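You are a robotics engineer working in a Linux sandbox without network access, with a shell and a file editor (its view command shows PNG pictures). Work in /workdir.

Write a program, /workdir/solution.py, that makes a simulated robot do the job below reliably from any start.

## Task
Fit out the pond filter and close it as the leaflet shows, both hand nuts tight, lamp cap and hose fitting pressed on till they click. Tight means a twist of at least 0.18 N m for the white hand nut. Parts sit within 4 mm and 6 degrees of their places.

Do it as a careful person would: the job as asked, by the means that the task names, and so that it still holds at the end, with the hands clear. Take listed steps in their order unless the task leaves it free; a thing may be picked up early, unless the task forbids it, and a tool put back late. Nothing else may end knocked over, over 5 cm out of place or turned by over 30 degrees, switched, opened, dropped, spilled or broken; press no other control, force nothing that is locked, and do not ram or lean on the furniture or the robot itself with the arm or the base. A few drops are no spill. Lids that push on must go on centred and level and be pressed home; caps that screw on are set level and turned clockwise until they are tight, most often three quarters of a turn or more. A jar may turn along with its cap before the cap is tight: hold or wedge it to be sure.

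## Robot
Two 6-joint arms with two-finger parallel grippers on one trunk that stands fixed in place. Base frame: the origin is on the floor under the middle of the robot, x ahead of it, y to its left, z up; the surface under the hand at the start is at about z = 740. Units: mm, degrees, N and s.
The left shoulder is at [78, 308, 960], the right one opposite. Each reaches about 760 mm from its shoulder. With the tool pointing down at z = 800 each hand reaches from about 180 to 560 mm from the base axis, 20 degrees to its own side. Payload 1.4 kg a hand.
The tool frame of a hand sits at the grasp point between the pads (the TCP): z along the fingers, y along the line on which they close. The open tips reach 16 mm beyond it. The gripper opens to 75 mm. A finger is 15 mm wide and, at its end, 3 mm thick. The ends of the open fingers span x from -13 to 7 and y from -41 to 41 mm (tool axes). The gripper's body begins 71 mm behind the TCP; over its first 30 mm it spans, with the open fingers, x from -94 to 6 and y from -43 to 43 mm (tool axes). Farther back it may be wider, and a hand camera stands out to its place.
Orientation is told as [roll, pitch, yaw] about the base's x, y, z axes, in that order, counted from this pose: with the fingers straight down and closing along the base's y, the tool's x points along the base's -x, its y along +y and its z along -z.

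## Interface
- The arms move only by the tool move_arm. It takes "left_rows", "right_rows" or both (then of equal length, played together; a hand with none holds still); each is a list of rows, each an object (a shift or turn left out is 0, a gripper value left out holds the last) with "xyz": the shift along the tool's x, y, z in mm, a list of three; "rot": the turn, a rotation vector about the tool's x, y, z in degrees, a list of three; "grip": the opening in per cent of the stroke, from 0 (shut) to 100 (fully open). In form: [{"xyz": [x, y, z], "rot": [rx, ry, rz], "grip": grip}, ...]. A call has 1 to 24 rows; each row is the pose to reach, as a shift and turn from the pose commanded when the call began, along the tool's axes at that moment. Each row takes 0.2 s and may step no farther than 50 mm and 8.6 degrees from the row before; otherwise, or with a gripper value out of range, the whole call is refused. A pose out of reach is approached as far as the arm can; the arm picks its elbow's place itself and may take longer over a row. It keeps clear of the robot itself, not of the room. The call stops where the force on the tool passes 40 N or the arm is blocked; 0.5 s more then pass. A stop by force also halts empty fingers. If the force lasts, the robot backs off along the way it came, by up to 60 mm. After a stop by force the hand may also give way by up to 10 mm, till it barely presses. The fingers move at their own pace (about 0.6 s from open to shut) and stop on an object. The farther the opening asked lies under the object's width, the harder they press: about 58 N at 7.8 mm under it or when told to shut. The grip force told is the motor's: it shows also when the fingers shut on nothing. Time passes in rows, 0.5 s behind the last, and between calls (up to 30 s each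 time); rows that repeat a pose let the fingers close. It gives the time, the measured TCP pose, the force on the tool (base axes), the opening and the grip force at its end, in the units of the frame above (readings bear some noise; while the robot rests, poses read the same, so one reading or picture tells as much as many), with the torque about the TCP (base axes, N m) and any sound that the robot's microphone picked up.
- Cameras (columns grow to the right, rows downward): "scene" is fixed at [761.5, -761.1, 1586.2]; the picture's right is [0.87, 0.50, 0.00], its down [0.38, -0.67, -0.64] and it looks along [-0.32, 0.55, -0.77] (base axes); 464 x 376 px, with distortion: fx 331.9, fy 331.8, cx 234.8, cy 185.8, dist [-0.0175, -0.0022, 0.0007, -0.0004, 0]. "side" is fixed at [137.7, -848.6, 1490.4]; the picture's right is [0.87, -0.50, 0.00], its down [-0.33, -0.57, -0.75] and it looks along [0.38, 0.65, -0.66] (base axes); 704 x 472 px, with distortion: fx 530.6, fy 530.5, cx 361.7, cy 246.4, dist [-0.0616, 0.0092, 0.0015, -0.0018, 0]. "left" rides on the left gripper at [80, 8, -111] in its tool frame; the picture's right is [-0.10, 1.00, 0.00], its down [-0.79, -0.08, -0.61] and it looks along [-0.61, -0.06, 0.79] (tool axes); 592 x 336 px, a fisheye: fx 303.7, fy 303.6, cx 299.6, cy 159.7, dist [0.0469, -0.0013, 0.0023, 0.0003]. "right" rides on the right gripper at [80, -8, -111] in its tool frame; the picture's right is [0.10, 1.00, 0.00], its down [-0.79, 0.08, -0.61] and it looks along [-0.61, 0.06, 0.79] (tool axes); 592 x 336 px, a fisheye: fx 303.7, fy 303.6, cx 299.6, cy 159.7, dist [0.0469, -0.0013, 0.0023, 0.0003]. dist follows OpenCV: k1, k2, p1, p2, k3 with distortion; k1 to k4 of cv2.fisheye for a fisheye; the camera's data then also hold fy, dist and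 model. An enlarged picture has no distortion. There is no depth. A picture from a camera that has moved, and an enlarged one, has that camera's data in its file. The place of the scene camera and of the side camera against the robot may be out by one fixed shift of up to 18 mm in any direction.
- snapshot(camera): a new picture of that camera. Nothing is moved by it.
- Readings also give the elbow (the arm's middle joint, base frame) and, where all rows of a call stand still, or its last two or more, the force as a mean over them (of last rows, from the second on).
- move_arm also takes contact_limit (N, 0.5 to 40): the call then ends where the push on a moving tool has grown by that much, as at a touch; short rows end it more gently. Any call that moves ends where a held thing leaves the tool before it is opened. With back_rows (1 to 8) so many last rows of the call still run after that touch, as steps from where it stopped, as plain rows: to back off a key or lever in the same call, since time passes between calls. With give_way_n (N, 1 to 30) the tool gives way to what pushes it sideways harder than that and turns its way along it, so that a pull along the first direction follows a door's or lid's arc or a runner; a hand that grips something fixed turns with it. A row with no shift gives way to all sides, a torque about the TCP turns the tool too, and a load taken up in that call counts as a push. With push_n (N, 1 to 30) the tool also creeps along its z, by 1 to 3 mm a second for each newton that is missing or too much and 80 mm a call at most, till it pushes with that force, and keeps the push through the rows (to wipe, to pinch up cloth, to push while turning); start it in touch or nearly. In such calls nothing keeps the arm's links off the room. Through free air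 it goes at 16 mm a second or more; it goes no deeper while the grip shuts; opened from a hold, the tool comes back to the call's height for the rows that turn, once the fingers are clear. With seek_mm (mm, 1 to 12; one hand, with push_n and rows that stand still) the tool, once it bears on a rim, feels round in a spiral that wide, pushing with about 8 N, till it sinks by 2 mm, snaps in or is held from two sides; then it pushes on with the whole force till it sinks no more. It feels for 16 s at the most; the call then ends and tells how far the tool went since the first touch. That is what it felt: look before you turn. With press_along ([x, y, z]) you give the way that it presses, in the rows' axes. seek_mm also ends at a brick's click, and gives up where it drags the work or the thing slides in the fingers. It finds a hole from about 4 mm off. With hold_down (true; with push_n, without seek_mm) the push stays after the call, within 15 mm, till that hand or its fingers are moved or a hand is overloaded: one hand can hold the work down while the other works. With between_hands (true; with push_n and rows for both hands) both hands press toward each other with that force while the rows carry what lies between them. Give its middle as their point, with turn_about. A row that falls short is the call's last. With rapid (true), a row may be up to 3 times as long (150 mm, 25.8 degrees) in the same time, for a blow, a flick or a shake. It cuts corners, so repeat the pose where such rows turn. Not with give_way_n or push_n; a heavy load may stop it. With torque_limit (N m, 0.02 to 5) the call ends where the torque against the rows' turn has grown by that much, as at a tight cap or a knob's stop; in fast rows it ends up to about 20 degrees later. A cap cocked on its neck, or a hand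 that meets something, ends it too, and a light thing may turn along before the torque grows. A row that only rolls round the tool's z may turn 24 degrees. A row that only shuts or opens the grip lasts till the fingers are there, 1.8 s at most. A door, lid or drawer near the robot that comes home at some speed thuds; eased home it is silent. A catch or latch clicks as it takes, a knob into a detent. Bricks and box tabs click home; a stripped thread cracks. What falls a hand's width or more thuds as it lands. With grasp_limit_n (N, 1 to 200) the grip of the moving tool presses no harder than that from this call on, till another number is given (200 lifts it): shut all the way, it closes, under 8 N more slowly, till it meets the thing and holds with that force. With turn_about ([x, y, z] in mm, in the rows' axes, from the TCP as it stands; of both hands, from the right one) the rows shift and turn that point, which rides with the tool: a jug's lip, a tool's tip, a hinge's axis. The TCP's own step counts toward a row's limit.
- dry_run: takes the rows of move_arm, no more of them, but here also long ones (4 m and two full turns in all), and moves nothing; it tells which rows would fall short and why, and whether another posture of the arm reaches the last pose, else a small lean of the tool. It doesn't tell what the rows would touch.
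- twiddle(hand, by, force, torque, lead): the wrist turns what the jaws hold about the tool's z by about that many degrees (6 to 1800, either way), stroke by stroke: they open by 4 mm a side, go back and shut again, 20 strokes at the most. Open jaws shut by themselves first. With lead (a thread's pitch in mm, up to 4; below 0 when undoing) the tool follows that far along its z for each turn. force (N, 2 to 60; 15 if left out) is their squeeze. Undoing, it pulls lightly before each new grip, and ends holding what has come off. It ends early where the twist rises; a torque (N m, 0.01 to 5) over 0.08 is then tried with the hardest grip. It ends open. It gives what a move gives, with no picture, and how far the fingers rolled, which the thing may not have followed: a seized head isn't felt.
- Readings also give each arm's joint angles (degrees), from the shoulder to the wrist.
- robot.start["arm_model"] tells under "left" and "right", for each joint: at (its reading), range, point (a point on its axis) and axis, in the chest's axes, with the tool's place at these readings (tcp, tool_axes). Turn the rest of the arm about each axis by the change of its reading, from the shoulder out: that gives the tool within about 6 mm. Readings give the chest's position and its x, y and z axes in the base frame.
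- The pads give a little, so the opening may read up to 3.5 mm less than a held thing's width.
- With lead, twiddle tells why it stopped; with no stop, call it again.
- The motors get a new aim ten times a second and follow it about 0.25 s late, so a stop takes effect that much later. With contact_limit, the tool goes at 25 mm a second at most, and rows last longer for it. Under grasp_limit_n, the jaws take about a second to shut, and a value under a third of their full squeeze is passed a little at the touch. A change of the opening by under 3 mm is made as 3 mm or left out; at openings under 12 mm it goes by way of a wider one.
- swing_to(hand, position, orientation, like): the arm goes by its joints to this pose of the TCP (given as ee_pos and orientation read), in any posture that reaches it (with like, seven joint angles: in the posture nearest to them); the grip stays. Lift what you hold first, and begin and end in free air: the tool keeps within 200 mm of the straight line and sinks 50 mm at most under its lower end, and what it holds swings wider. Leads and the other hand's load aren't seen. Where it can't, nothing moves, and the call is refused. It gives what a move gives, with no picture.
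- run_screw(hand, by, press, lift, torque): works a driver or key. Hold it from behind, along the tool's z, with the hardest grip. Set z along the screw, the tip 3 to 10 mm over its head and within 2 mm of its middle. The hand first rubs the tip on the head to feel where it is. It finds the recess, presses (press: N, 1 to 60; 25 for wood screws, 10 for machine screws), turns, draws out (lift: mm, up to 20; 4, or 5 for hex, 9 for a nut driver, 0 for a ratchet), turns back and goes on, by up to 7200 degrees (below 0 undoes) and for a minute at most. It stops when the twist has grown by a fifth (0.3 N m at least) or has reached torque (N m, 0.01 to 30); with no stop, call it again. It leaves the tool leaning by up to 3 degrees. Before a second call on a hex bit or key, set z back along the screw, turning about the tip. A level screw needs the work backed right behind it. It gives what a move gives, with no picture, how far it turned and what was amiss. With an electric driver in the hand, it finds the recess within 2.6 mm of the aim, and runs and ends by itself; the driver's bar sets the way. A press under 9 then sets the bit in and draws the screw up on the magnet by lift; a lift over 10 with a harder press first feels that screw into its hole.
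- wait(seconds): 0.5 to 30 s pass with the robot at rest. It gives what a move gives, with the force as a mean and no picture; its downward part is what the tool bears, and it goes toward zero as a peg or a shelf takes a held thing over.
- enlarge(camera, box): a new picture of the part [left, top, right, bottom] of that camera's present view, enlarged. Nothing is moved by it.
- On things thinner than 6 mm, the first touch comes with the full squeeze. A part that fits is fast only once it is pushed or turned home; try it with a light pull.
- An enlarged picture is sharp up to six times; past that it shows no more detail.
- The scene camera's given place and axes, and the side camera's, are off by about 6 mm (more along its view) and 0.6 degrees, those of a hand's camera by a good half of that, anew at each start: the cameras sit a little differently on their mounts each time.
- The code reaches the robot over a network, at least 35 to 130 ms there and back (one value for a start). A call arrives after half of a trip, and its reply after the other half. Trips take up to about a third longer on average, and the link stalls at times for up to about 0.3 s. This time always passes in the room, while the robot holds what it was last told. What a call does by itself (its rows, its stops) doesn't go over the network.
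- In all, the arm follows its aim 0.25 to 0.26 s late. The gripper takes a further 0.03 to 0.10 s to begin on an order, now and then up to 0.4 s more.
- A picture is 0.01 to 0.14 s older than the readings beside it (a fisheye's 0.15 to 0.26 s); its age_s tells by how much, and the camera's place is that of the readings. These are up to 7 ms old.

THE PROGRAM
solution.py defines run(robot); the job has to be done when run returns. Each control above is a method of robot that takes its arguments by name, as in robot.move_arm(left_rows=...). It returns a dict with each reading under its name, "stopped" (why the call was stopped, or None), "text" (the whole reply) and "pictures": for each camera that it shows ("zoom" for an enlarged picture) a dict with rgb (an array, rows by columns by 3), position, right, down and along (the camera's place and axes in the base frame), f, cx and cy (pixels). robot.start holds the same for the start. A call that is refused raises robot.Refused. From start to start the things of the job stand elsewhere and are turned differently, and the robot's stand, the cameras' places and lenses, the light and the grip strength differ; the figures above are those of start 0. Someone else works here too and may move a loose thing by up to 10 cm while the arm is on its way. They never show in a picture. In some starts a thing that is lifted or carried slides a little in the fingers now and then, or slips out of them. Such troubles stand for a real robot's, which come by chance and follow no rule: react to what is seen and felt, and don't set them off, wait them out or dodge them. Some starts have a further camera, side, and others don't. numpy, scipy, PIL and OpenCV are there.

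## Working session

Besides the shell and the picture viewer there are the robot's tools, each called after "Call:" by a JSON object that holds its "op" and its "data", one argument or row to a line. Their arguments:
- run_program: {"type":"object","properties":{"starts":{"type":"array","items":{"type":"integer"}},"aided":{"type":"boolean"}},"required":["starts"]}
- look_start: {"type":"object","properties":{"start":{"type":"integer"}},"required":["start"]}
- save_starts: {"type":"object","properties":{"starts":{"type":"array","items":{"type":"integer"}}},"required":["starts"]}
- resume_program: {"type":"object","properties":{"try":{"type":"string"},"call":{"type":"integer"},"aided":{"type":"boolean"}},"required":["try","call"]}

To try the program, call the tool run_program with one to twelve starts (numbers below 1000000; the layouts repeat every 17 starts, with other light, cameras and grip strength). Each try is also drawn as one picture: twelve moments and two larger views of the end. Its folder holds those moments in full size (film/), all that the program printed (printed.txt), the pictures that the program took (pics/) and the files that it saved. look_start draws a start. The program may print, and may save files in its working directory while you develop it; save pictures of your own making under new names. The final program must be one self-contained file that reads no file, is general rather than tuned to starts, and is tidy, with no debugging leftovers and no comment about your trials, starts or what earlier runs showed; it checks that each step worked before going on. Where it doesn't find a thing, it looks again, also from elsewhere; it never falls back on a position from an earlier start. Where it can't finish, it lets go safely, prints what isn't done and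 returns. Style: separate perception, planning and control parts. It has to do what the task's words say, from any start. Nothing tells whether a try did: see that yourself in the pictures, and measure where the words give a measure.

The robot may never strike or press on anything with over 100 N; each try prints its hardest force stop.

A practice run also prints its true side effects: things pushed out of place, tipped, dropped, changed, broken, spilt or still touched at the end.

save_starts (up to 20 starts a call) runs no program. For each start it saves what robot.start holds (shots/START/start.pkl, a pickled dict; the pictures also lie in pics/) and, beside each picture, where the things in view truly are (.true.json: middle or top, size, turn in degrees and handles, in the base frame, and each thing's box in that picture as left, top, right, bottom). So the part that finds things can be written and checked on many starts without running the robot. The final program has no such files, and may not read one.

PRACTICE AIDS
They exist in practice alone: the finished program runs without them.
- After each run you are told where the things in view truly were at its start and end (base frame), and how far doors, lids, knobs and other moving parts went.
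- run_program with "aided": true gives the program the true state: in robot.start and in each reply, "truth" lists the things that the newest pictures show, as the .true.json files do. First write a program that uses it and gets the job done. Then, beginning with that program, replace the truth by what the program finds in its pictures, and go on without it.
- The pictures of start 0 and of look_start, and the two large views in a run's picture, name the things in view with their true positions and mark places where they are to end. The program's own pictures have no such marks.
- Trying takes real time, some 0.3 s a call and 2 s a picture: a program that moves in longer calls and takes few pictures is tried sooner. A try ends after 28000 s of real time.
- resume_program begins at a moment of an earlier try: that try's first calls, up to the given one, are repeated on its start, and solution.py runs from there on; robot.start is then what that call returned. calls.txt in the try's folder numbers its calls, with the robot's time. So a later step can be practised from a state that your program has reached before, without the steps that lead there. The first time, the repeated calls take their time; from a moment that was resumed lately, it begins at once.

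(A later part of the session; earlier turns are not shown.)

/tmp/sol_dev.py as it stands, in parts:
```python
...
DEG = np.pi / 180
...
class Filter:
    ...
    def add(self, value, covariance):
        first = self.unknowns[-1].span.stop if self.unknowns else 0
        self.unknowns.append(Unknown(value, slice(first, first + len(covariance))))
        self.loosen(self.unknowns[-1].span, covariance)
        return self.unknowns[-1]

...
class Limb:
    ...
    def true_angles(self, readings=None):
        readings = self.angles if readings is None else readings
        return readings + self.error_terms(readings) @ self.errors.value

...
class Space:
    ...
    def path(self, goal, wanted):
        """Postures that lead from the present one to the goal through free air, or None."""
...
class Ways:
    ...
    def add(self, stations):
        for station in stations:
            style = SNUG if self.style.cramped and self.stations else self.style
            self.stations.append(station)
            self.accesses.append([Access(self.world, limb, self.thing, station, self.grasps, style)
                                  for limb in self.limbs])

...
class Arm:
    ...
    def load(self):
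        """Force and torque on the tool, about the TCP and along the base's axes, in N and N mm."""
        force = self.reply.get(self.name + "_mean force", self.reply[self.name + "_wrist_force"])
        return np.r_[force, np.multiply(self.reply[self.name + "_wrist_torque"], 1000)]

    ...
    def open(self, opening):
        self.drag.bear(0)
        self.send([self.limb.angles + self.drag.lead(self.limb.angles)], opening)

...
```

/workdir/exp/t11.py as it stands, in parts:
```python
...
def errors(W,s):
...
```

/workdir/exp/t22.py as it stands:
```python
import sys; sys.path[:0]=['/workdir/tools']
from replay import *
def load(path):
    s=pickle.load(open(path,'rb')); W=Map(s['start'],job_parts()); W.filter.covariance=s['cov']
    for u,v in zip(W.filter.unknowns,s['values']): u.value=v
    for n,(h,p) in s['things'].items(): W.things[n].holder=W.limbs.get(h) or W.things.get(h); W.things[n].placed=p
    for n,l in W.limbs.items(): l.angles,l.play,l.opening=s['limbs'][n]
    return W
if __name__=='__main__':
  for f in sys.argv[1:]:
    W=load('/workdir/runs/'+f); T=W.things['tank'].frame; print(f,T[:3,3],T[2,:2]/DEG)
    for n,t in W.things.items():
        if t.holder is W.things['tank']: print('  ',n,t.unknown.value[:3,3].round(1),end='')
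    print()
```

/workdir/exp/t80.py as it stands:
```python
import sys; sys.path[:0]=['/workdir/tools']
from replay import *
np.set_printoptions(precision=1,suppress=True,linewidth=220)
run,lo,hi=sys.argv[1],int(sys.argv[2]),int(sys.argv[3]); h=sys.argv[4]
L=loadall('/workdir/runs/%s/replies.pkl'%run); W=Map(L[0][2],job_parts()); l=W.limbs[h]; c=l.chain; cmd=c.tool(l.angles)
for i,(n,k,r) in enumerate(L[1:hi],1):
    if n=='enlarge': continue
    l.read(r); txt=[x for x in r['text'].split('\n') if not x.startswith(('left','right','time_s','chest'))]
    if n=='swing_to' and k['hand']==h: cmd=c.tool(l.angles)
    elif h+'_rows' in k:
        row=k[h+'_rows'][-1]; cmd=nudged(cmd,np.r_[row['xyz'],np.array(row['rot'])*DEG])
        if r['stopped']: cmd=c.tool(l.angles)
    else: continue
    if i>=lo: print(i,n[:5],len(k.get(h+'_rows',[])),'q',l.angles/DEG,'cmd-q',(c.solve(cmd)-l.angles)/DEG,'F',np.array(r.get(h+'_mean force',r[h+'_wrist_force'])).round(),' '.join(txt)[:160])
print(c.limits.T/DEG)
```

```bash
cd /workdir; sed -n '/BEGIN white/,$p' runs/041_start107/log.txt | cut -c1-260; python3 exp/t80.py 041_start107 75 161 right | cut -c1-200
```

```text
  74   158 == BEGIN white divider cpu 46
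  74   158   route [('right', [410.0, 2.0, 747.0], 7)] 5.57
  74   158   leg right Style(reserve=1, gap=5, cramped=False, swivel=0)
  78   167    track r white divider sup 1.00 mer 1.00 n 250  [-2.7  1.4  0.3] [0.4 0.1 0. ]
  80   170    track r white divider sup 0.97 mer 0.97 n 255  [-1.3  0.7  0.2] [0.2 0.  0.1]
  80   170   settle [-1.  -1.  -0.4 -0.2  0.  -0.1]
  81   172   settle [-0.8 -0.7 -0.4 -0.2 -0.  -0. ]
  83   174    track r white divider sup 0.92 mer 0.92 n 256  [-1.3  0.7  0.8] [ 0.3  0.2 -0.1]
  83   174   settle [-2.3 -2.6 -0.7 -0.   0.2 -0.1]
  84   176   settle [ 0.1  0.6 -0.6  0.5 -0.1 -0.1]
  85   178   shut 3.4 4
  90   192    track r tank sup 0.88 mer 0.88 n 541  [-3.1 -0.1  1.4] [0.  0.3 0.2]
  90   192    track r white divider sup 0.97 mer 0.97 n 146  [-0.2  0.   0.5] [0.6 0.1 0.1]
  91   192    track l tank sup 0.92 mer 0.92 n 284  [ 2.3  0.5 -0.7] [-0.  -0.1  0.1]
  91   192    track l white divider sup 0.99 mer 0.99 n 211  [-0.3 -1.8 -0.3] [-0.4 -0.1  0. ]
  91   192    track r white divider sup 0.97 mer 0.97 n 146  [0.  0.1 0. ] [-0.  0. -0.]
  91   192   inspect white divider [-10.5  11.2 112.1] [ 2.1  1.5 -0.1] sd [0.2 0.2 0.2] [0.1 0.1 0.1] grip [ 0.4  0.1  0.9 -0.1 -1.  -0.2]
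  92   195   settle [ 0.6 -1.5  0.9  0.2  0.2  0.1]
  93   197   settle [ 0.8 -2.1  0.3 -0.1 -0.1  0.1]
  94   198   settle [ 1.1 -3.  -1.  -0.6 -0.5  0.1]
  95   200   settle [ 1.1 -3.  -0.2 -0.4 -0.4  0. ]
  96   202   settle [ 1.6 -4.6 -1.9 -1.  -0.9  0. ]
  97   204   settle [ 2.5 -7.4 -3.4 -1.9 -1.6  0. ]
  98   206   settle [ 2.1 -5.9  1.9 -0.5 -0.5  0. ]
  99   208   settle [ 1.9 -5.7 -1.1 -1.  -1.   0.1]
 100   210   settle [ 2.1 -6.4 -0.  -1.  -0.9  0.1]
 101   210    track r tank sup 0.90 mer 0.90 n 535  [-1.7 -0.   0.8] [-0.   0.1 -0. ]
 101   210    track r white divider sup 0.97 mer 0.97 n 150  [-0.1  0.7 -0.1] [0.4 0.  0.1]
 102   210    track l tank sup 0.92 mer 0.92 n 280  [0.1 0.4 0.1] [ 0.  -0.   0.1]
 102   210    track l white divider sup 1.00 mer 1.00 n 198  [-0.3  0.1  0.2] [ 0.5 -0.1 -0. ]
 102   210   inspect white divider [-12.5  15.4 105.5] [ 2.9  1.7 -0.1] sd [0.2 0.2 0.2] [0.1 0.1 0.1] grip [ 0.4  0.1  1.  -0.2 -1.8 -0.2]
 102   210   settle [  5.8 -20.9   0.2  -1.5  -0.8   0.2]
 103   213   settle [  5.8 -19.4   0.3  -1.4  -0.7   0.1]
 104   214   settle [  9.2 -29.6  -2.9  -2.7  -1.9   0.1]
 105   217   settle [  9.4 -29.3  -1.   -2.4  -1.6  -0. ]
 106   219   settle [ 10.2 -32.   -2.1  -2.8  -1.9   0. ]
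 107   221   settle [  8.  -23.2   2.1  -1.4  -0.8  -0. ]
 108   223   settle [  6.8 -22.2  -1.8  -2.2  -1.2  -0. ]
 109   225   settle [  5.7 -19.2  -0.6  -1.7  -0.8   0. ]
 110   227   settle [  5.6 -18.6  -0.4  -1.6  -0.7   0. ]
 111   229   dropped 100 98.52
 113   233   settle [ 2.6 -8.  -2.6 -2.  -1.8  0.2]
 114   235   settle [  3.1 -10.1  -1.2  -2.2  -2.1   0.2]
 115   237   settle [  3.5 -10.8  -4.   -2.8  -2.6   0.2]
 116   239   settle [ 2.2 -6.   2.  -0.8 -0.9  0.1]
 117   241   settle [ 0.9 -2.   2.1  0.1 -0.2  0.2]
 118   243   settle [ 0.5 -1.  -0.2 -0.1 -0.4  0.2]
 119   244   settle [ 0.5 -0.2  0.7  0.3 -0.3  0.2]
 120   244    track r tank sup 0.91 mer 0.91 n 506  [-2.3  0.9  0.5] [ 0.1  0.3 -0.3]
 120   244    track r white divider sup 0.97 mer 0.97 n 141  [ 0.   0.4 -0.1] [0.2 0.  0. ]
 121   244    track l tank sup 0.92 mer 0.92 n 270  [ 0.7 -0.   0.1] [-0. -0.  0.]
 121   244    track l white divider sup 0.99 mer 0.99 n 202  [-0.4  2.1  0.1] [ 1.6 -0.1 -0.1]
 121   244   inspect white divider [ -2.1   2.8 103.6] [ 1.9  0.6 -0.2] sd [0.2 0.2 0.2] [0.1 0.1 0.1] grip [ 0.3  0.1  1.1 -0.2 -3.6 -0.2]
 121   244   settle [ 0.7 -3.3  0.8 -0.8 -0.1  0.3]
 122   247   settle [ 2.4 -9.9 -1.9 -1.8 -0.9  0.4]
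 123   249   settle [  4.2 -16.2  -1.   -2.   -1.    0.4]
 124   251   settle [  3.9 -13.2   1.2  -1.5  -0.6   0.4]
 125   253   settle [ 3.5 -9.9  0.2 -1.5 -0.7  0.2]
 126   254   settle [  5.  -14.8  -1.2  -2.1  -1.2   0.2]
 127   256   settle [  5.  -14.5  -0.3  -1.8  -1.    0.3]
 128   258   settle [  5.  -14.5  -1.1  -2.   -1.2   0.3]
 129   260   settle [ 3.6 -8.6  0.8 -1.3 -0.6  0.2]
 130   262   dropped 100 95.91
 130   262   settle [ 4.  -0.5 -0.3 -0.7 -0.2  0.1]
 131   264   settle [ 0.3  0.2 -0.1 -0.1  0.2  0.2]
 132   264    track r tank sup 0.90 mer 0.90 n 496  [ 0.2 -2.3 -1.2] [-0.3 -0.1 -0.1]
 132   264    track r white divider sup 0.72 mer 0.72 n 143  [ 0.   0.3 -0. ] [0.3 0.1 0.1]
 133   264    track l tank sup 0.91 mer 0.91 n 264  [0.2 0.  0.1] [-0. -0.  0.]
 133   264    track l white divider sup 0.73 mer 0.73 n 202  [ 0.2  2.7 -0.5] [ 1.6 -0.  -0. ]
 133   264   inspect white divider [-1.5  4.3 96. ] [ 3.   0.3 -0.1] sd [0.2 0.2 0.2] [0.1 0.1 0.1] grip [ 0.3  0.1  1.6 -0.2 -5.5 -0.2]
 133   264   settle [ 0.7 -1.  -0.3 -1.6  0.2  0.2]
 134   267   settle [ 2.6 -0.6 -0.7 -1.1 -0.5  0.2]
 135   268   settle [ 2.  -0.8 -0.7 -1.1 -0.4  0.1]
 136   270   settle [ 0.1  0.1 -0.7 -0.9 -0.3  0. ]
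 137   272   dropped 89 94.52
 138   274   settle [ 0.   0.1 -0.4 -0.8 -0.2 -0.1]
 139   274    track r tank sup 0.92 mer 0.92 n 479  [-0.9 -0.8  0. ] [0.  0.  0.1]
 139   274    track r white divider sup 0.78 mer 0.78 n 137  [-0.  -0.1  0. ] [0.2 0.1 0.1]
 140   274    track l tank sup 0.90 mer 0.90 n 260  [ 0.1  0.1 -0. ] [-0. -0.  0.]
 140   274    track l white divider sup 0.81 mer 0.81 n 202  [-0.   2.8 -0.4] [ 1.7 -0.  -0.1]
 140   274   inspect white divider [-0.5  3.6 96. ] [ 3.7  0.8 -0. ] sd [0.2 0.2 0.2] [0.1 0.1 0.1] grip [ 0.4  0.1  1.9 -0.3 -7.3 -0.2]
 140   274   settle [-1.5 -0.8 -0.3 -2.1 -0.2  0.1]
 142   278   wake True [ 0.1  0.1 -0.6 -0.2 -0.2  0.1]
 142   278   trouble the arm does not get there
 145   281   wake True [ 0.  -0.1  0.2 -0.6 -0.1 -0. ]
 148   284   wake True [-0.1 -0.1  0.2 -0.6 -0.1 -0. ]
 151   287   wake True [-0.1 -0.2  0.3 -0.6 -0.1  0. ]
76 move_ 14 q [ 58.1  26.4   2.2  49.1   3.7 -23.7] cmd-q [-0.   0.2  1.1 -0.2  0.   0.3] F [1. 2. 0.] 
79 move_ 6 q [ 58.2  27.3   5.8  44.9   4.3 -22.8] cmd-q [ 0.1 -0.1  0.1  0.1 -0.   0.3] F [ 0.  1. -0.] 
81 move_ 5 q [ 58.1  27.3   5.8  45.1   4.4 -22.8] cmd-q [ 0.1 -0.1 -0.2  0.5 -0.1  0.1] F [-0.  0.  1.] 
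82 move_ 8 q [ 58.4  30.1   8.7  39.1   4.  -22.6] cmd-q [ 0.  -0.6  0.6  0.1  0.1  0.1] F [ 1. -0.  0.] 
84 move_ 5 q [ 58.4  30.1   8.8  40.2   4.  -22.7] cmd-q [ 0.1 -0.1 -0.1 -0.1 -0.   0.2] F [-0. -1.  0.] 
85 move_ 1 q [ 58.4  30.1   8.8  40.2   4.  -22.7] cmd-q [ 0.  -0.  -0.1 -0.1  0.   0.1] F [-1. -1.  0.] 
86 move_ 8 q [ 58.4  26.5   4.1  49.3   3.9 -22.8] cmd-q [ 0.1 -0.3 -0.9  0.1  0.1  0.2] F [ 1.  0. -1.] 
87 move_ 24 q [ 40.   52.8 -55.8  80.8  -3.7  40.2] cmd-q [-0.4  0.9 -0.3  4.  -0.6  0.9] F [-6. -5. -4.] 
88 move_ 2 q [ 40.2  53.  -56.3  81.   -3.6  40.2] cmd-q [ 0.1 -1.2  1.   2.5  0.2  0.1] F [ 3.  2. -0.] 
92 move_ 6 q [ 40.1  52.9 -54.1  81.1  -3.5  40.1] cmd-q [-0.  -1.4  0.9  0.6  0.2 -0. ] F [4. 2. 1.] 
93 move_ 5 q [ 40.1  52.9 -54.5  81.   -3.5  40.1] cmd-q [ 0.1 -0.7  0.4  0.9  0.   0.1] F [4. 3. 0.] 
94 move_ 5 q [ 40.1  52.4 -54.6  80.6  -3.5  40.1] cmd-q [0.  0.  0.  1.6 0.1 0.1] F [-6. -5. -3.] 
95 move_ 5 q [ 40.1  52.8 -54.6  80.6  -3.5  40.1] cmd-q [ 0.  -0.5 -0.1  1.7  0.1  0.1] F [-5. -4. -4.] 
96 move_ 5 q [ 40.1  53.  -56.2  80.8  -3.5  40.1] cmd-q [ 0.1 -0.7  1.6  1.6  0.   0.1] F [3. 2. 0.] 
97 move_ 6 q [ 40.1  52.9 -57.1  80.1  -3.5  40.1] cmd-q [0.  0.2 0.9 3.5 0.1 0.1] F [-7. -5. -4.] 
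98 move_ 7 q [ 40.2  54.9 -57.1  80.7  -3.5  40.1] cmd-q [ 0.  -1.2 -0.1  3.5  0.   0.1] F [3. 3. 0.] 
99 move_ 6 q [ 40.   53.3 -56.2  80.4  -3.5  40.1] cmd-q [ 0.2  0.4 -0.9  3.8  0.   0.1] F [-5. -5. -4.] 
100 move_ 6 q [ 40.   54.2 -57.   80.6  -3.5  40.1] cmd-q [ 0.  -0.9  0.8  3.3  0.1  0.1] F [ 2.  1. -0.] 
103 move_ 6 q [ 40.1  54.2 -57.   80.7  -3.5  40.1] cmd-q [-0.  -0.4 -0.1  4.1  0.1  0.1] F [3. 2. 0.] 
104 move_ 6 q [ 40.1  53.9 -58.6  80.   -3.5  40.1] cmd-q [ 0.  -0.1  1.6  4.8  0.   0.1] F [-2. -4. -3.] 
105 move_ 7 q [ 40.2  54.4 -58.2  79.7  -3.5  40.1] cmd-q [ 0.  -0.1 -0.5  6.2  0.   0.1] F [-6. -5. -4.] 
106 move_ 7 q [ 40.2  54.7 -59.4  80.   -3.5  40.1] cmd-q [ 0.1 -0.6  1.2  5.6  0.1  0.1] F [-3. -3. -3.] 
107 move_ 7 q [ 40.2  55.5 -58.   80.5  -3.4  40.1] cmd-q [ 0.  -0.6 -1.4  6.  -0.   0.1] F [5. 5. 1.] 
108 move_ 6 q [ 40.2  53.4 -56.9  80.2  -3.7  40.1] cmd-q [ 0.   0.8 -1.1  5.5 -0.   0.1] F [-6. -6. -5.] 
109 move_ 6 q [ 40.2  53.7 -56.6  80.5  -3.7  40.1] cmd-q [ 0.1 -0.1 -0.3  4.7  0.   0.1] F [-3. -2. -2.] 
110 move_ 6 q [ 40.2  53.7 -56.5  80.6  -3.7  40.1] cmd-q [ 0.  -0.3 -0.2  4.6  0.   0.1] F [-2. -1. -3.] 
111 move_ 8 q [ 40.2  54.6 -56.   80.3  -3.7  40.1] cmd-q [ 0.1  0.6 -0.5  1.9  0.   0.1] F [-2. -2.  1.] 
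112 move_ 6 q [ 40.1  54.2 -55.7  80.6  -3.7  40.1] cmd-q [ 0.2 -0.9 -0.4  1.2  0.1  0.1] F [4. 4. 0.] 
113 move_ 6 q [ 39.8  53.7 -58.   80.5  -2.9  39.9] cmd-q [ 0.1 -0.3  1.7  4.7  0.  -0. ] F [1. 1. 0.] 
114 move_ 7 q [ 39.7  54.3 -58.   79.6  -2.8  39.9] cmd-q [ 0.1 -0.1  0.   6.4 -0.   0.1] F [-6. -5. -4.] 
115 move_ 7 q [ 39.8  54.1 -59.6  80.1  -2.8  39.9] cmd-q [-0.  -0.1  1.6  6.   0.   0.1] F [ 0.  0. -0.] 
116 move_ 8 q [ 39.9  54.8 -56.7  80.5  -2.8  40. ] cmd-q [-0.   0.3 -2.9  6.6  0.1  0. ] F [-2. -2. -3.] 
117 move_ 6 q [ 39.8  53.7 -54.7  81.3  -2.8  39.9] cmd-q [ 0.1  0.1 -2.   4.   0.   0.2] F [ 3.  1. -1.] 
118 move_ 5 q [ 39.7  52.1 -53.4  81.   -2.8  39.9] cmd-q [ 0.2  0.7 -1.4  3.2  0.   0.1] F [-5. -4. -4.] 
119 move_ 5 q [ 39.6  52.5 -53.3  81.2  -2.5  39.9] cmd-q [ 0.1 -0.4 -0.1  1.8  0.1  0.1] F [4. 3. 1.] 
122 move_ 5 q [ 39.6  52.  -54.4  81.   -2.5  39.9] cmd-q [0.1 0.2 1.1 2.8 0.1 0.1] F [-5. -5. -4.] 
123 move_ 6 q [ 39.6  53.2 -55.8  80.9  -2.6  39.9] cmd-q [ 0.  -0.4  1.4  3.8  0.1  0.1] F [-0. -1. -0.] 
124 move_ 6 q [ 39.7  53.6 -55.   80.7  -2.5  39.9] cmd-q [-0.  -0.1 -0.8  5.  -0.   0.1] F [-5. -4. -4.] 
125 move_ 6 q [ 39.8  52.9 -54.5  80.8  -2.5  39.9] cmd-q [-0.1  0.2 -0.6  4.4  0.   0.1] F [-7. -5. -4.] 
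126 move_ 5 q [ 39.8  52.9 -55.5  80.7  -2.5  39.9] cmd-q [ 0.  -0.1  1.   4.1  0.   0.1] F [-6. -5. -4.] 
127 move_ 6 q [ 39.8  53.4 -55.7  80.8  -2.4  39.9] cmd-q [ 0.1 -0.   0.2  4.8 -0.   0.1] F [ 0. -1. -1.] 
128 move_ 6 q [ 39.8  52.9 -55.3  80.6  -2.4  39.9] cmd-q [ 0.1  0.5 -0.4  5.2  0.   0.1] F [-6. -5. -4.] 
129 move_ 6 q [ 39.8  53.  -54.2  80.7  -2.4  39.9] cmd-q [-0.   0.3 -1.2  4.9  0.   0.1] F [-7. -5. -4.] 
130 move_ 7 q [ 39.8  54.3 -54.8  81.   -2.4  40. ] cmd-q [0.  0.  0.6 2.5 0.  0.1] F [4. 3. 6.] 
131 move_ 5 q [ 39.7  53.3 -52.8  81.1  -2.3  39.9] cmd-q [ 0.2  1.  -2.   4.2 -0.   0.2] F [-5. -3. -2.] 
134 move_ 5 q [ 39.2  53.3 -52.9  81.2  -1.1  39.5] cmd-q [-0.   0.1  0.   3.3  0.4 -0. ] F [-2. -2. -2.] 
135 move_ 5 q [ 39.2  53.4 -53.1  81.3  -1.2  39.4] cmd-q [0.1 0.2 0.2 3.2 0.2 0.1] F [1. 2. 2.] 
136 move_ 5 q [ 39.3  53.1 -52.5  81.4  -1.1  39.5] cmd-q [-0.   0.4  0.1  2.9  0.3  0. ] F [1. 1. 1.] 
137 move_ 8 q [ 39.4  53.3 -52.3  81.2  -1.2  39.4] cmd-q [-0.   1.8 -0.3  3.1  0.2  0.1] F [-5. -3.  2.] 
138 move_ 5 q [ 39.4  53.1 -52.5  81.4  -1.2  39.5] cmd-q [-0.   0.1  0.2  2.8  0.1  0. ] F [ 1.  1. -0.] 
141 move_ 7 q [ 38.7  53.1 -52.   81.2   0.1  38.9] cmd-q [ 0.1  2.8 -5.   6.4  0.6  0.2] F [-6. -3.  0.] 
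142 swing 0 q [ 38.8  53.2 -52.6  81.   -0.1  39. ] cmd-q [ 0. -0.  0. -0. -0.  0.] F [4. 2. 3.] 
143 move_ 1 q [ 38.8  53.2 -52.5  80.9  -0.1  39. ] cmd-q [-0.   0.  -0.1  0.1 -0.  -0. ] F [3. 2. 2.] 
144 move_ 13 q [ 38.9  53.4 -52.9  81.5  -0.   39. ] cmd-q [  0.1   4.8 -16.4   8.6  -0.2   0.2] F [4. 3. 2.] 
145 swing 0 q [ 38.9  53.3 -52.7  80.9  -0.1  39. ] cmd-q [-0. -0.  0. -0.  0. -0.] F [0. 1. 2.] 
146 move_ 1 q [ 38.9  53.3 -52.6  80.8  -0.1  39. ] cmd-q [ 0.   0.  -0.1  0.1  0.   0. ] F [0. 0. 0.] 
147 move_ 12 q [ 39.   53.4 -52.8  81.5  -0.   39. ] cmd-q [ -0.1   4.6 -15.6   8.1  -0.1   0. ] F [3. 2. 1.] 
148 swing 0 q [ 38.9  53.3 -52.6  80.9  -0.1  39. ] cmd-q [ 0. -0.  0. -0.  0.  0.] F [-0. -0.  0.] 
149 move_ 1 q [ 38.9  53.3 -52.5  80.8  -0.1  39. ] cmd-q [-0.   0.  -0.1  0.1  0.  -0. ] F [-1. -1. -1.] 
150 move_ 12 q [ 39.   53.6 -53.1  81.4  -0.   39. ] cmd-q [ -0.1   4.4 -15.3   8.1  -0.1   0.1] F [3. 2. 3.] 
151 swing 0 q [ 39.   53.4 -52.8  80.8  -0.1  39. ] cmd-q [ 0. -0.  0. -0.  0.  0.] F [1. 1. 2.] 
153 move_ 24 q [ 64.5  50.6 -44.6  79.9   1.3  93. ] cmd-q [-0.   0.9  0.9  0.4  0.1  0.8] F [ 1. -1.  1.] 
154 move_ 9 q [ 64.3  55.9 -43.5  77.9   1.2  93.2] cmd-q [-0.4  0.4 -1.2 -1.5 -0.8 -0.3] F [-4. -6. -1.] 
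155 move_ 10 q [ 64.   57.4 -40.7  70.4   0.6  92.9] cmd-q [-0.2 -0.8  0.9  0.8 -0.3  0.1] F [ 2.  5. -0.] 
156 move_ 8 q [ 63.8  57.  -36.3  65.4   1.1  92.5] cmd-q [-0.   0.6  0.   1.2 -0.7  0.3] F [-0. -2.  1.] 
157 move_ 2 q [ 63.8  57.  -36.4  66.2   1.1  92.5] cmd-q [-0.1  0.3 -0.4  1.7 -0.3  0. ] F [3. 3. 1.] 
158 move_ 1 q [ 63.8  56.9 -36.3  68.1   1.2  92.4] cmd-q [-0.1  0.5 -0.6  0.7 -0.4  0.1] F [-1. -3. -1.] 
159 move_ 9 q [ 63.7  56.5 -44.6  82.2   1.2  92.3] cmd-q [-0.1 -0.3 -0.3 -2.2 -0.4  0.2] F [-1. -3. -1.] 
160 move_ 24 q [-20.  -10.8   6.5  77.    8.3 -30. ] cmd-q [-0.6 -1.9  2.4 -2.3  1.3 -1.1] F [4. 0. 2.] 
[[-148.   -88.   -69.2  -88.   -88.  -118. ]
 [ 173.   118.    85.    88.    88.   118. ]]
```

```bash
cd /workdir; ls /tmp/rows.pkl; cat > exp/t83.py <<'E'
import pickle, numpy as np
np.set_printoptions(precision=1,suppress=True,linewidth=220)
rows=pickle.load(open('/tmp/rows.pkl','rb'))
print('stuck')
for r in rows:
    if r[3][3]>74 and r[4][3]>2.2 and r[0]!='041_start107': print(r[0],r[1],r[2],r[3],r[4],r[5],r[6])
print('high')
seen=set()
for r in sorted(rows,key=lambda r:r[3][2]):
    key=(r[0],r[2],tuple((r[3]/6).round()))
    if r[3][3]>81.5 and r[3][2]<-20 and key not in seen: seen.add(key); print(r[0],r[1],r[2],r[3],r[4],r[5],r[6])
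E
python3 exp/t83.py | cut -c1-200; sed -n 1,65p src/c_robot.py
```

```text
/tmp/rows.pkl
stuck
038_start39 596 right [ 40.9  58.1 -55.5  80.3  -0.2  85.9] [ 0.2  0.8 -1.6  4.1 -0.1  0.8] [ 0.2 -0.1  0.1] False
038_start39 597 right [ 40.7  58.2 -56.   80.5  -0.1  85.8] [-0.2 -1.3 -0.3  2.7  0.8 -0. ] [ 0.1 -0.1  0. ] False
038_start39 609 right [ 40.6  59.3 -59.5  79.   -0.   85.6] [-0.1 -0.3 -0.3  5.9  0.1 -0.1] [ 0.3 -0.3 -0. ] False
038_start59 741 right [ 23.6  63.7 -67.4  77.7  15.9 -79.3] [-0.  -0.1 -1.8 10.1 -0.9 -0.8] [ 0.3 -0.5 -0. ] False
039_start45 941 right [ 40.1  59.3 -56.   80.4  11.1  88.8] [ 0.3  0.5 -0.8  4.2  1.9  1. ] [ 0.2 -0.2  0. ] False
039_start45 942 right [ 39.8  59.4 -55.8  80.7  11.   88.8] [-0.1 -1.7 -0.   2.9  0.7  0. ] [ 0.2 -0.1 -0.1] False
039_start45 954 right [ 39.6  59.2 -56.6  80.9  11.4  88.7] [ 0.  -0.8  1.3  2.4 -0.1  0.1] [ 0.1 -0.1 -0. ] False
039_start53 1090 right [  37.1   56.5  -46.1   75.5   -6.5 -101.5] [ 0.1  6.9  4.3  2.6  6.  -0. ] [-0.1  0.2 -0.1] False
high
039_start47 1016 left [-28.6  63.8 -70.5  86.5  -6.2  23.9] [ 0.  -0.6  3.4 -0.9  0.   0. ] [-0.1 -0.1 -0. ] False
038_start32 332 left [-47.6  57.9 -70.   85.   14.8 -47.4] [ 0.  -0.4  1.4 -0.2  0.2 -0.2] [-0.1  0.  -0. ] False
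039_start47 1003 left [-29.2  63.6 -69.2  87.5  -5.1  23.2] [ 0.  -0.1  1.5 -0.2  0.   0.1] [-0.1 -0.1  0. ] False
038_start55 492 left [-47.   59.1 -69.   86.1  20.3 -45.7] [-0.  -1.1  2.1 -0.6  0.  -0.2] [-0. -0.  0.] False
039_start47 1038 left [-27.9  67.1 -68.7  87.1  -2.6   0.8] [-0.1  4.2  4.1 -3.5  0.2 -0. ] [ 0.  -0.1 -0. ] False
039_start47 1002 left [-29.3  63.5 -68.5  87.5  -5.1  23.2] [ 0.1 -1.4  3.8 -1.6  0.   0.1] [-0.  -0.1 -0. ] False
039_start47 1037 left [-28.   66.6 -68.2  86.8  -2.7   0.7] [ 0.   0.1  3.3 -2.3  0.2  0.1] [-0.1 -0.1 -0. ] False
039_start47 1015 left [-28.6  63.9 -67.7  86.1  -6.2  23.9] [ 0.  -1.7  4.5 -1.9 -0.   0. ] [ 0.  0. -0.] False
039_start49 133 left [-36.2  58.8 -67.7  86.4   8.9 -37. ] [-0.1 -0.7  1.8 -1.2 -0.  -0.1] [-0. -0.  0.] False
039_start47 1028 left [-27.7  62.4 -67.2  85.3  -3.4   1.5] [ 0.1 -1.3  3.6 -1.2 -0.   0.2] [-0.1 -0.  -0. ] False
038_start32 311 left [-48.2  59.2 -66.8  82.6  16.4 -48.2] [-0.  -2.4  2.1 -0.8  0.1 -0. ] [ 0. -0.  0.] False
039_start47 1029 left [-28.1  62.4 -66.4  85.8  -2.7   3.3] [-0.  -1.   2.  -0.9  0.1 -0. ] [-0.1 -0.1 -0.1] False
039_start47 1008 left [-28.7  62.6 -66.1  85.4  -5.1  20.4] [ 0.  -1.1  2.2 -0.6  0.  -0.2] [-0. -0. -0.] False
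039_start47 1035 left [-28.   61.9 -66.   85.4  -2.7   0.7] [ 0.1 -1.   3.1 -1.4  0.   0. ] [-0.   0.1  0. ] False
039_start47 1001 left [-29.3  62.2 -65.2  85.1  -5.1  23.2] [ 0.1 -1.9  4.2 -1.6  0.2  0. ] [-0.1 -0.  -0. ] False
039_start47 1025 left [-28.9  62.6 -64.1  84.5  -3.4  12.1] [ 0.1 -2.2  2.6 -1.4  0.1 -0.2] [0. 0. 0.] False
038_start32 314 left [-48.1  58.3 -63.   81.8  15.8 -47.7] [ 0.  -0.3 -1.  -0.3  0.4 -0. ] [0. 0. 0.] False
039_start47 1013 left [-28.6  62.3 -62.6  84.1  -6.2  23.9] [-0.   2.9  2.4 -1.6 -0.3  0.1] [ 0.  -0.1 -0. ] False
039_start47 1044 left [-29.1  59.5 -62.6  85.3  -6.1  27.6] [ 0.   0.   0.6 -0.2  0.1  0. ] [ 0.  -0.1 -0. ] False
039_start47 1009 left [-28.7  61.8 -62.4  84.6  -5.1  20.5] [-0.  -1.1  0.  -0.5  0.  -0.1] [0.  0.1 0. ] False
039_start49 128 left [-36.   56.  -61.6  84.3   8.9 -37. ] [ 0.  -2.7  3.2 -2.3 -0.1  0.1] [ 0.1  0.  -0. ] False
038_start32 143 left [-35.9  54.5 -60.6  83.1   8.7 -36.5] [-0.1 -0.1 -0.1  0.2  0.  -0.2] [-0. -0. -0.] False
038_start41 375 left [-42.4  54.7 -59.8  84.2 -12.4  45.1] [ 0.2 -0.9  1.6 -0.5  0.   0.1] [-0.1 -0.1 -0. ] False
039_start53 1077 right [ 37.   59.2 -58.5  81.8  -7.  -92.4] [ 0.2  0.5  0.3  1.  -0.4  0.1] [ 0.1 -0.1 -0. ] False
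038_start39 473 left [-42.9  54.  -58.3  82.7 -11.5  48.5] [ 0.  -0.  -0.7 -0.   0.7  0.2] [ 0. -0. -0.] False
039_start53 1071 right [  37.    59.6  -58.2   82.4   -6.7 -101.3] [ 0.  -1.4  0.9  1.4 -0.4 -0.1] [ 0.1 -0.1 -0. ] False
038_start51 101 right [ 25.1  52.7 -57.3  82.1  -8.7  40.3] [ 0.1 -0.1  0.8 -0.4  0.   0. ] [-0. -0.  0.] False
039_start53 1081 right [ 37.   59.9 -57.3  82.5  -7.  -95.6] [ 0.1 -0.7  0.6 -0.1 -0.3  0.1] [-0.  0. -0.] False
039_start53 1084 right [ 36.9  59.6 -56.6  82.2  -7.  -94.6] [ 0.2  0.2 -0.9  0.5 -0.3 -0. ] [-0.  0.  0.] False
039_start53 1080 right [ 37.   59.7 -56.5  82.2  -7.1 -92.4] [ 0.1 -0.5 -0.2 -0.1 -0.2  0.1] [ 0. -0.  0.] False
039_start40 783 left [-25.3  58.1 -56.4  82.1  -2.4   2.4] [-0.2 -0.4  1.1 -0.6  0.   0.1] [-0.  0. -0.] False
039_start53 1136 left [ -11.1   58.4  -56.    84.   -11.8 -101.5] [ 0.2  1.5 -0.3  0.8 -1.1 -0.6] [ 0.1 -0.1 -0. ] False
038_start41 89 right [ 40.5  51.9 -55.2  85.5  -6.8  40.3] [ 0.1 -0.2  0.3  0.3  0.2 -0.2] [ 0. -0.  0.] False
038_start41 374 left [-42.6  52.2 -54.7  82.4 -12.5  45.2] [-0.1  1.8 -2.2  1.8 -1.2  0.6] [-0.  -0.1  0. ] False
039_start40 1257 left [-37.3  55.6 -53.1  86.4   3.8 101.3] [-0.1 -1.2  2.4 -0.7  0.2  0.1] [-0. -0.  0.] False
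038_start51 445 right [ 21.8  51.2 -52.6  84.3   3.6 -22. ] [-0.1 -0.1 -0.3 -0.3  0.2  0. ] [ 0.   0.1 -0. ] False
038_start41 119 right [ 40.5  50.9 -52.2  84.1  -7.   39.9] [ 0.2 -0.2 -0.5  0.1  0.1  0.2] [-0.1  0.  -0. ] False
038_start55 304 left [-33.8  49.4 -51.4  82.   12.7 -32.9] [-0.   0.3 -1.4  0.5  0.  -0.2] [ 0.  0. -0.] False
039_start65 368 left [-41.3  48.7 -51.1  82.6   3.1 -48.2] [-0.  -0.8  0.7  0.7  0.1 -0.3] [-0.1 -0.1 -0. ] False
039_start53 966 left [ -5.4  53.1 -50.8  82.2 -34.3 -97.3] [-0.1 -0.3  0.7 -0.7 -0.1  0. ] [-0.   0.1  0.1] False
039_start40 1276 left [-37.4  53.7 -49.   84.    4.2 101.3] [ 0.  -1.1  2.4 -0.9  0.   0.1] [-0.  0.  0.] False
039_start65 342 left [-41.5  46.8 -48.8  82.1   3.2 -48.6] [-0.1  0.6 -0.4  0.9 -1.   0.8] [-0.  -0.1  0.1] False
041_start106 36 left [-26.9  46.1 -47.3  84.5   7.9 -27.7] [ 0.6  1.3 -0.7  0.9  0.8 -0.4] [-0.1 -0.  -0. ] False
038_start55 36 left [-26.8  48.1 -47.1  84.6   7.3 -27.1] [ 0.1  0.2 -0.8  0.4 -0.  -0. ] [-0. -0.  0.] False
041_start106 73 left [-26.6  48.  -46.9  83.8   7.5 -26.9] [ 0.  -0.5  0.7 -0.6  0.1 -0.1] [ 0. -0. -0.] False
039_start52 1081 left [-32.5  51.6 -46.7  82.1  -1.9  -1.1] [-0.1 -1.2  1.5 -0.7  0.1 -0. ] [ 0. -0. -0.] False
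038_start41 358 left [-35.6  46.9 -46.6  84.9   2.6 -36.7] [ 0.  -0.1 -0.5  0.3 -0.  -0. ] [ 0.   0.  -0.1] False
038_start41 335 left [-36.   47.3 -46.2  84.6   3.  -37.1] [ 0.   0.2  0.2  0.4  1.1 -0.5] [-0.1 -0.  -0. ] False
038_start55 71 left [-26.6  47.4 -46.   83.2   7.1 -26.6] [-0.1  0.1 -0.5 -0.4  0.  -0.2] [ 0.  0. -0.] False
038_start63 311 left [-26.   46.5 -45.7  83.4   2.7 -28.1] [ 0.1 -1.   1.  -0.6  0.   0.3] [-0.  0.  0.] False
038_start39 399 left [-36.4  46.8 -45.5  82.    5.  -33.8] [-0.2  1.9 -1.3  0.8  2.  -0.4] [-0.1  0.  -0.1] False
041_start107 159 right [ 63.7  56.5 -44.6  82.2   1.2  92.3] [-0.  -0.3 -0.1 -2.4 -0.4  0.2] [-0.1  0.1  0. ] False
038_start63 337 left [-26.1  45.6 -44.3  83.2   3.  -27.6] [ 0.  -0.  -0.9  0.5 -0.  -0. ] [ 0.  0. -0.] False
038_start55 46 left [-26.8  48.8 -43.7  81.9   7.9 -26.8] [-0.   0.  -0.1 -0.   0.   0.1] [0.  0.  0.1] False
039_start54 346 left [-31.8  45.1 -43.   83.1   1.3 -22. ] [-0.  -0.1 -0.7 -0.3  0.  -0.2] [0. 0. 0.] False
038_start41 340 left [-35.4  45.6 -41.9  81.6   2.4 -37. ] [ 0.1 -0.5 -0.4  0.2  0.   0. ] [-0. -0.  0.] False
038_start55 1074 right [ 45.9  43.9 -39.7  84.  -26.9 -89.8] [ 0.4 -0.3 -0.2  0.2  0.9  0.3] [ 0. -0.  0.] False
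041_start106 215 left [-26.7  42.1 -38.7  83.   -1.7  48.1] [-0.3  1.2  0.6  0.1 -0.6  0.5] [ 0.  -0.   0.1] False
038_start55 1005 right [ 46.6  44.2 -37.9  83.  -29.8 -89.3] [-0.  -0.9 -0.2 -0.   0.1  0.1] [ 0.  -0.1  0. ] False
038_start55 1044 right [ 45.7  45.5 -37.3  81.7 -25.8 -88.8] [ 0.2  0.4  0.1 -0.1  0.9  0.1] [-0. -0.  0.] False
038_start55 1037 right [ 45.6  44.7 -37.2  81.6 -25.5 -88.8] [ 0.2 -0.4  0.1 -0.   1.   0.1] [-0.1 -0.1  0. ] False
038_start39 169 left [-26.4  43.  -37.1  84.3  -0.2  65.9] [ 0.   0.3 -2.1  0.3  0.5  0.1] [-0. -0. -0.] False
038_start41 973 right [ 46.2  36.9 -35.9  86.8 -10.4 -89.3] [ 0.2  0.1 -0.3  0.6 -0.   0.2] [ 0.1 -0.1  0. ] False
038_start61 190 left [-40.3  40.8 -35.1  81.6   3.3 -39.6] [ 0.1  0.1 -0.6  0.5  0.  -0.1] [-0. -0. -0.] False
038_start55 35 left [-26.9  37.6 -34.7  83.1   7.3 -26.8] [-0.2  1.7 -2.3  1.7  1.  -1. ] [-0.1 -0.1 -0.1] False
038_start32 496 right [ 20.   41.  -33.9  85.1   8.3 -68.3] [-0.  -0.2 -1.8  0.9 -0.2  0.1] [ 0.1 -0.   0. ] False
039_start52 180 left [-28.6  40.1 -33.6  82.    2.8 -41.6] [ 0.  -0.4  0.3 -0.2  0.  -0.1] [-0. -0.  0.] False
039_start49 440 right [ 20.4  40.5 -33.2  84.5   7.2 -67.6] [ 0.1 -0.8 -0.  -0.3 -0.2  0.2] [-0. -0. -0.] False
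039_start49 439 right [ 20.3  40.3 -32.9  84.5   7.4 -67.7] [-0.3 -2.3  0.6  0.8  0.9 -0.7] [-0.1 -0.1 -0. ] False
038_start32 475 right [ 20.   40.2 -32.7  84.3   8.2 -68.1] [ 0.1 -0.5 -1.5  0.5 -0.5  0.2] [ 0. -0.  0.] False
039_start45 1430 right [ 48.6  35.4 -32.3  83.   -4.1 -97.1] [ 0.1 -1.3  1.2 -1.   0.   0. ] [-0. -0.  0.] False
039_start65 1124 right [ 38.   34.1 -31.9  86.3   2.8 -65.4] [ 0.  -0.4 -0.3  0.2 -0.2 -0. ] [ 0. -0.  0.] False
039_start54 1129 right [ 28.9  34.7 -31.1  84.9   8.   97.5] [ 0.1 -0.5 -0.  -0.3 -0.2  0.2] [-0.  0. -0.] False
038_start32 481 right [ 20.1  41.6 -31.   82.7   7.9 -70.3] [-0.1 -0.1 -1.   0.4 -0.2  0. ] [-0.   0.1 -0. ] False
039_start45 159 left [-24.1  38.8 -30.8  83.5  -0.2  68.7] [-0.1 -0.6  0.1 -0.8  0.2 -0.1] [-0.   0.1  0. ] False
038_start41 948 right [ 46.4  36.8 -30.3  82.1 -11.1 -89. ] [-0.1 -0.7 -0.2  0.2  0.2 -0.1] [ 0. -0.  0.] False
039_start54 1095 right [ 28.6  27.7 -28.9  83.6   8.5  97.4] [-0.1  1.2 -2.4  1.4  0.9  1.4] [-0.1 -0.1  0. ] False
039_start45 136 left [-24.4  37.9 -28.8  81.8   0.3  69.1] [ 0.1 -0.9  0.2 -0.5  0.2  0.2] [0.  0.1 0. ] False
038_start61 1063 right [ 19.9  31.5 -27.7  83.7   0.1   8.4] [ 0.2 -0.7 -0.2  0.1 -0.1 -0.1] [-0. -0.  0.] False
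038_start33 1099 right [  29.3   31.8  -26.    82.6   -7.3 -102.4] [ 0.1 -0.5 -0.2 -0.1 -0.1  0.2] [ 0.  0. -0.] False
039_start53 964 left [-37.8  35.9 -25.9  82.6   5.9  -4.3] [ 0.2  1.2 -0.9 -0.7 -1.5 -1.4] [ 0.1  0.  -0. ] False
039_start65 1128 right [ 38.4  32.9 -25.9  81.6   1.9 -64.9] [-0.  -0.1 -0.8  0.2 -0.1 -0.1] [-0. -0.  0.] False
039_start65 1132 right [ 38.2  33.  -25.9  81.6   2.3 -68.1] [ 0.  -0.3 -0.5  0.   0.2 -0.1] [-0. -0.  0.] False
039_start54 202 left [-22.4  34.2 -22.2  81.9  -1.7 -13.1] [-0.1 -0.3 -0.6  0.2  0.1 -0. ] [ 0. -0. -0.] False

# The finger's profile in the tool's axes: z, thickness, and x of its slanted edge.
FINGER = ((16, 2, -5), (13, 2.5, -8), (0, 4.5, -19), (-16, 8.2, -34), (-34, 16, -46), (-50, 22.7, -75), (-62, 24, -94))
FINGER_BACK = 7.0
STROKE, HARDEST_GRIP = 75.0, 200
HAND_WEIGHT_AT = (-40, 0, -130)
PAD_MIDDLE, FINGERTIP = np.array([-2.0, 0.0, 6.0]), np.array([0.0, 0.0, 16.0])


@functools.lru_cache(maxsize=64)
def hand_shape(opening):
    solids = [Box((-94, 9), both(42), (-95, -62), "hand", sharp=False),
              Round(29, (-200, -95), "hand", at(-44), sharp=False),
              Box((-15, 68), both(9), (-128, -118), "hand", sharp=False),
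              Box((68, 102), both(22), (-138, -100), "hand", sharp=False)]
    for side in (-1, 1):
        rings = []
        for z, thickness, front in FINGER:
            back, inner = min(FINGER_BACK, 21.6 - z), side * (opening / 2 + 0.1)
            rings.append(np.array([(back, inner, z), (back, inner + side * thickness, z),
                                   (front, inner + side * thickness, z), (front, inner + side * 1.2 * (z < 0), z)]))
        for lower, upper in zip(rings, rings[1:]):
            lines = [(lower[1], upper[1]), (lower[3], upper[3])] if upper[0, 2] > -60 else []
            tip = [(lower[0], lower[1]), (lower[0], lower[3])] if lower is rings[0] else []
            solids.append(Solid(np.vstack([lower, upper]), "hand", lines + tip))
        solids.append(Box((-94, 9), (side * opening / 2, side * (opening / 2 + 25)), (-74, -60), "hand", sharp=False))
    return Shape(solids)


@functools.lru_cache(maxsize=64)
def hand_balls(opening):
    """Rows of a centre and a radius, in the tool's axes, that together fill the hand."""
    balls = [(x, y, -80, 16) for x in (-80, -56, -32, -6) for y in (-28, 0, 28)]
    balls += [(-44, 0, z, 31) for z in (-108, -135)] + [(-80, 0, -102, 18)]
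    balls += [(87, y, -120, 17) for y in both(7)] + [(x, 0, -122, 11) for x in (0, 20, 40, 60)]
    levels, thicknesses, fronts = np.array(FINGER[::-1], float).T
    for z, count in ((14.5, 3), (9, 4), (2, 5), (-6, 5), (-16, 5), (-27, 4), (-40, 4), (-59, 5)):
        radius = np.interp(z, levels, thicknesses) / 2 + 0.3
        for x in np.linspace(np.interp(z, levels, fronts) + radius, FINGER_BACK - radius + 0.5, count):
            balls += [(x, y, z, radius) for y in both(opening / 2 + radius)]
    for x, out, z in ((-43, 13.5, -34), (-58, 17, -43), (-73, 20, -52), (-91, 22, -63), (5, 13.5, -34), (5, 22, -58),
                      (5, 22, -70)):
        balls += [(x, y, z, 3.5) for y in both(opening / 2 + out)]
    return np.array(balls, float)


def rod(start, end, radius, material):
    way = np.subtract(end, start)
    across = unit(np.cross(way, Y))
    frame = pose(start, np.column_stack([across, np.cross(unit(way), across), unit(way)]))
    return Round(radius, (0, np.linalg.norm(way)), material, frame, sharp=False)


# By the number of the joint that carries them: the arm's links as seen, and balls that fill them.
LINK_SHAPES = {1: Shape([rod((0, 0, -30), (0, 0, 300), 38, "any")]),
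               2: Shape([rod((-20, 0, 55), (275, 0, 60), 36, "any")]),
               3: Shape([rod((-10, 0, 0), (60, 0, 0), 34, "hand"), rod((74, 0, -30), (74, 0, 98), 34, "hand")])}
LINK_BALLS = {1: np.array([(0, 0, z, 48) for z in (140, 200, 264)], float),
              2: np.array([(x, 0, 60, 42) for x in (20, 65, 110, 155, 200, 245)], float),
              3: np.array([(74, 0, 0, 42), (74, 0, 68, 45)], float)}
TRUNK = Shape([Box((-100, 162), both(420), (793, 857), "hand", sharp=False),
               Round(45, (857, 1700), "hand", sharp=False)]
              + [Round(55, (857, 1000), "hand", at(60, y), sharp=False) for y in both(300)])
# The map may lie a little off the base frame, so the trunk may hide more than it should.
TRUNK_IN_VIEW = Shape(TRUNK.solids + [Box((162, 185), both(420), (793, 857), "any", sharp=False)])
```

```bash
cd /workdir; cat > exp/t84.py <<'E'
import sys; sys.path[:0]=['/workdir/tools','/workdir/exp']
from t22 import *
np.set_printoptions(precision=1,suppress=True,linewidth=220)
rows=pickle.load(open('/tmp/rows.pkl','rb'))
for run in sorted({r[0] for r in rows}):
    fs=sorted(glob.glob(f'/workdir/runs/{run}/state_*.pkl'),key=lambda f:int(f.split('_')[-1][:-4]))
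    try: W=load(fs[-1])
    except Exception as e: print(run,'skip'); continue
    out=run
    for h,l in W.limbs.items():
        R=[r for r in rows if r[0]==run and r[2]==h]
        t=np.array([l.true_angles(r[3]*DEG)/DEG for r in R]); k=t[:,3].argmax()
        st=[round(t[i,3],1) for i,r in enumerate(R) if r[3][3]>74 and r[4][3]>2.7]
        out+=f' | {h[0]} off {l.errors.value[:6]/DEG} maxtrue {t[k,3]:.1f} read {R[k][3][3]:.1f} q2 {R[k][3][2]:.0f} {st[:3]}'
    print(out)
E
python3 exp/t84.py 2>&1 | cut -c1-260
```

```text
Traceback (most recent call last):
  File "/workdir/exp/t84.py", line 12, in <module>
    t=np.array([l.true_angles(r[3]*DEG)/DEG for r in R]); k=t[:,3].argmax()
                                                            ~^^^^^
IndexError: too many indices for array: array is 1-dimensional, but 2 were indexed
```

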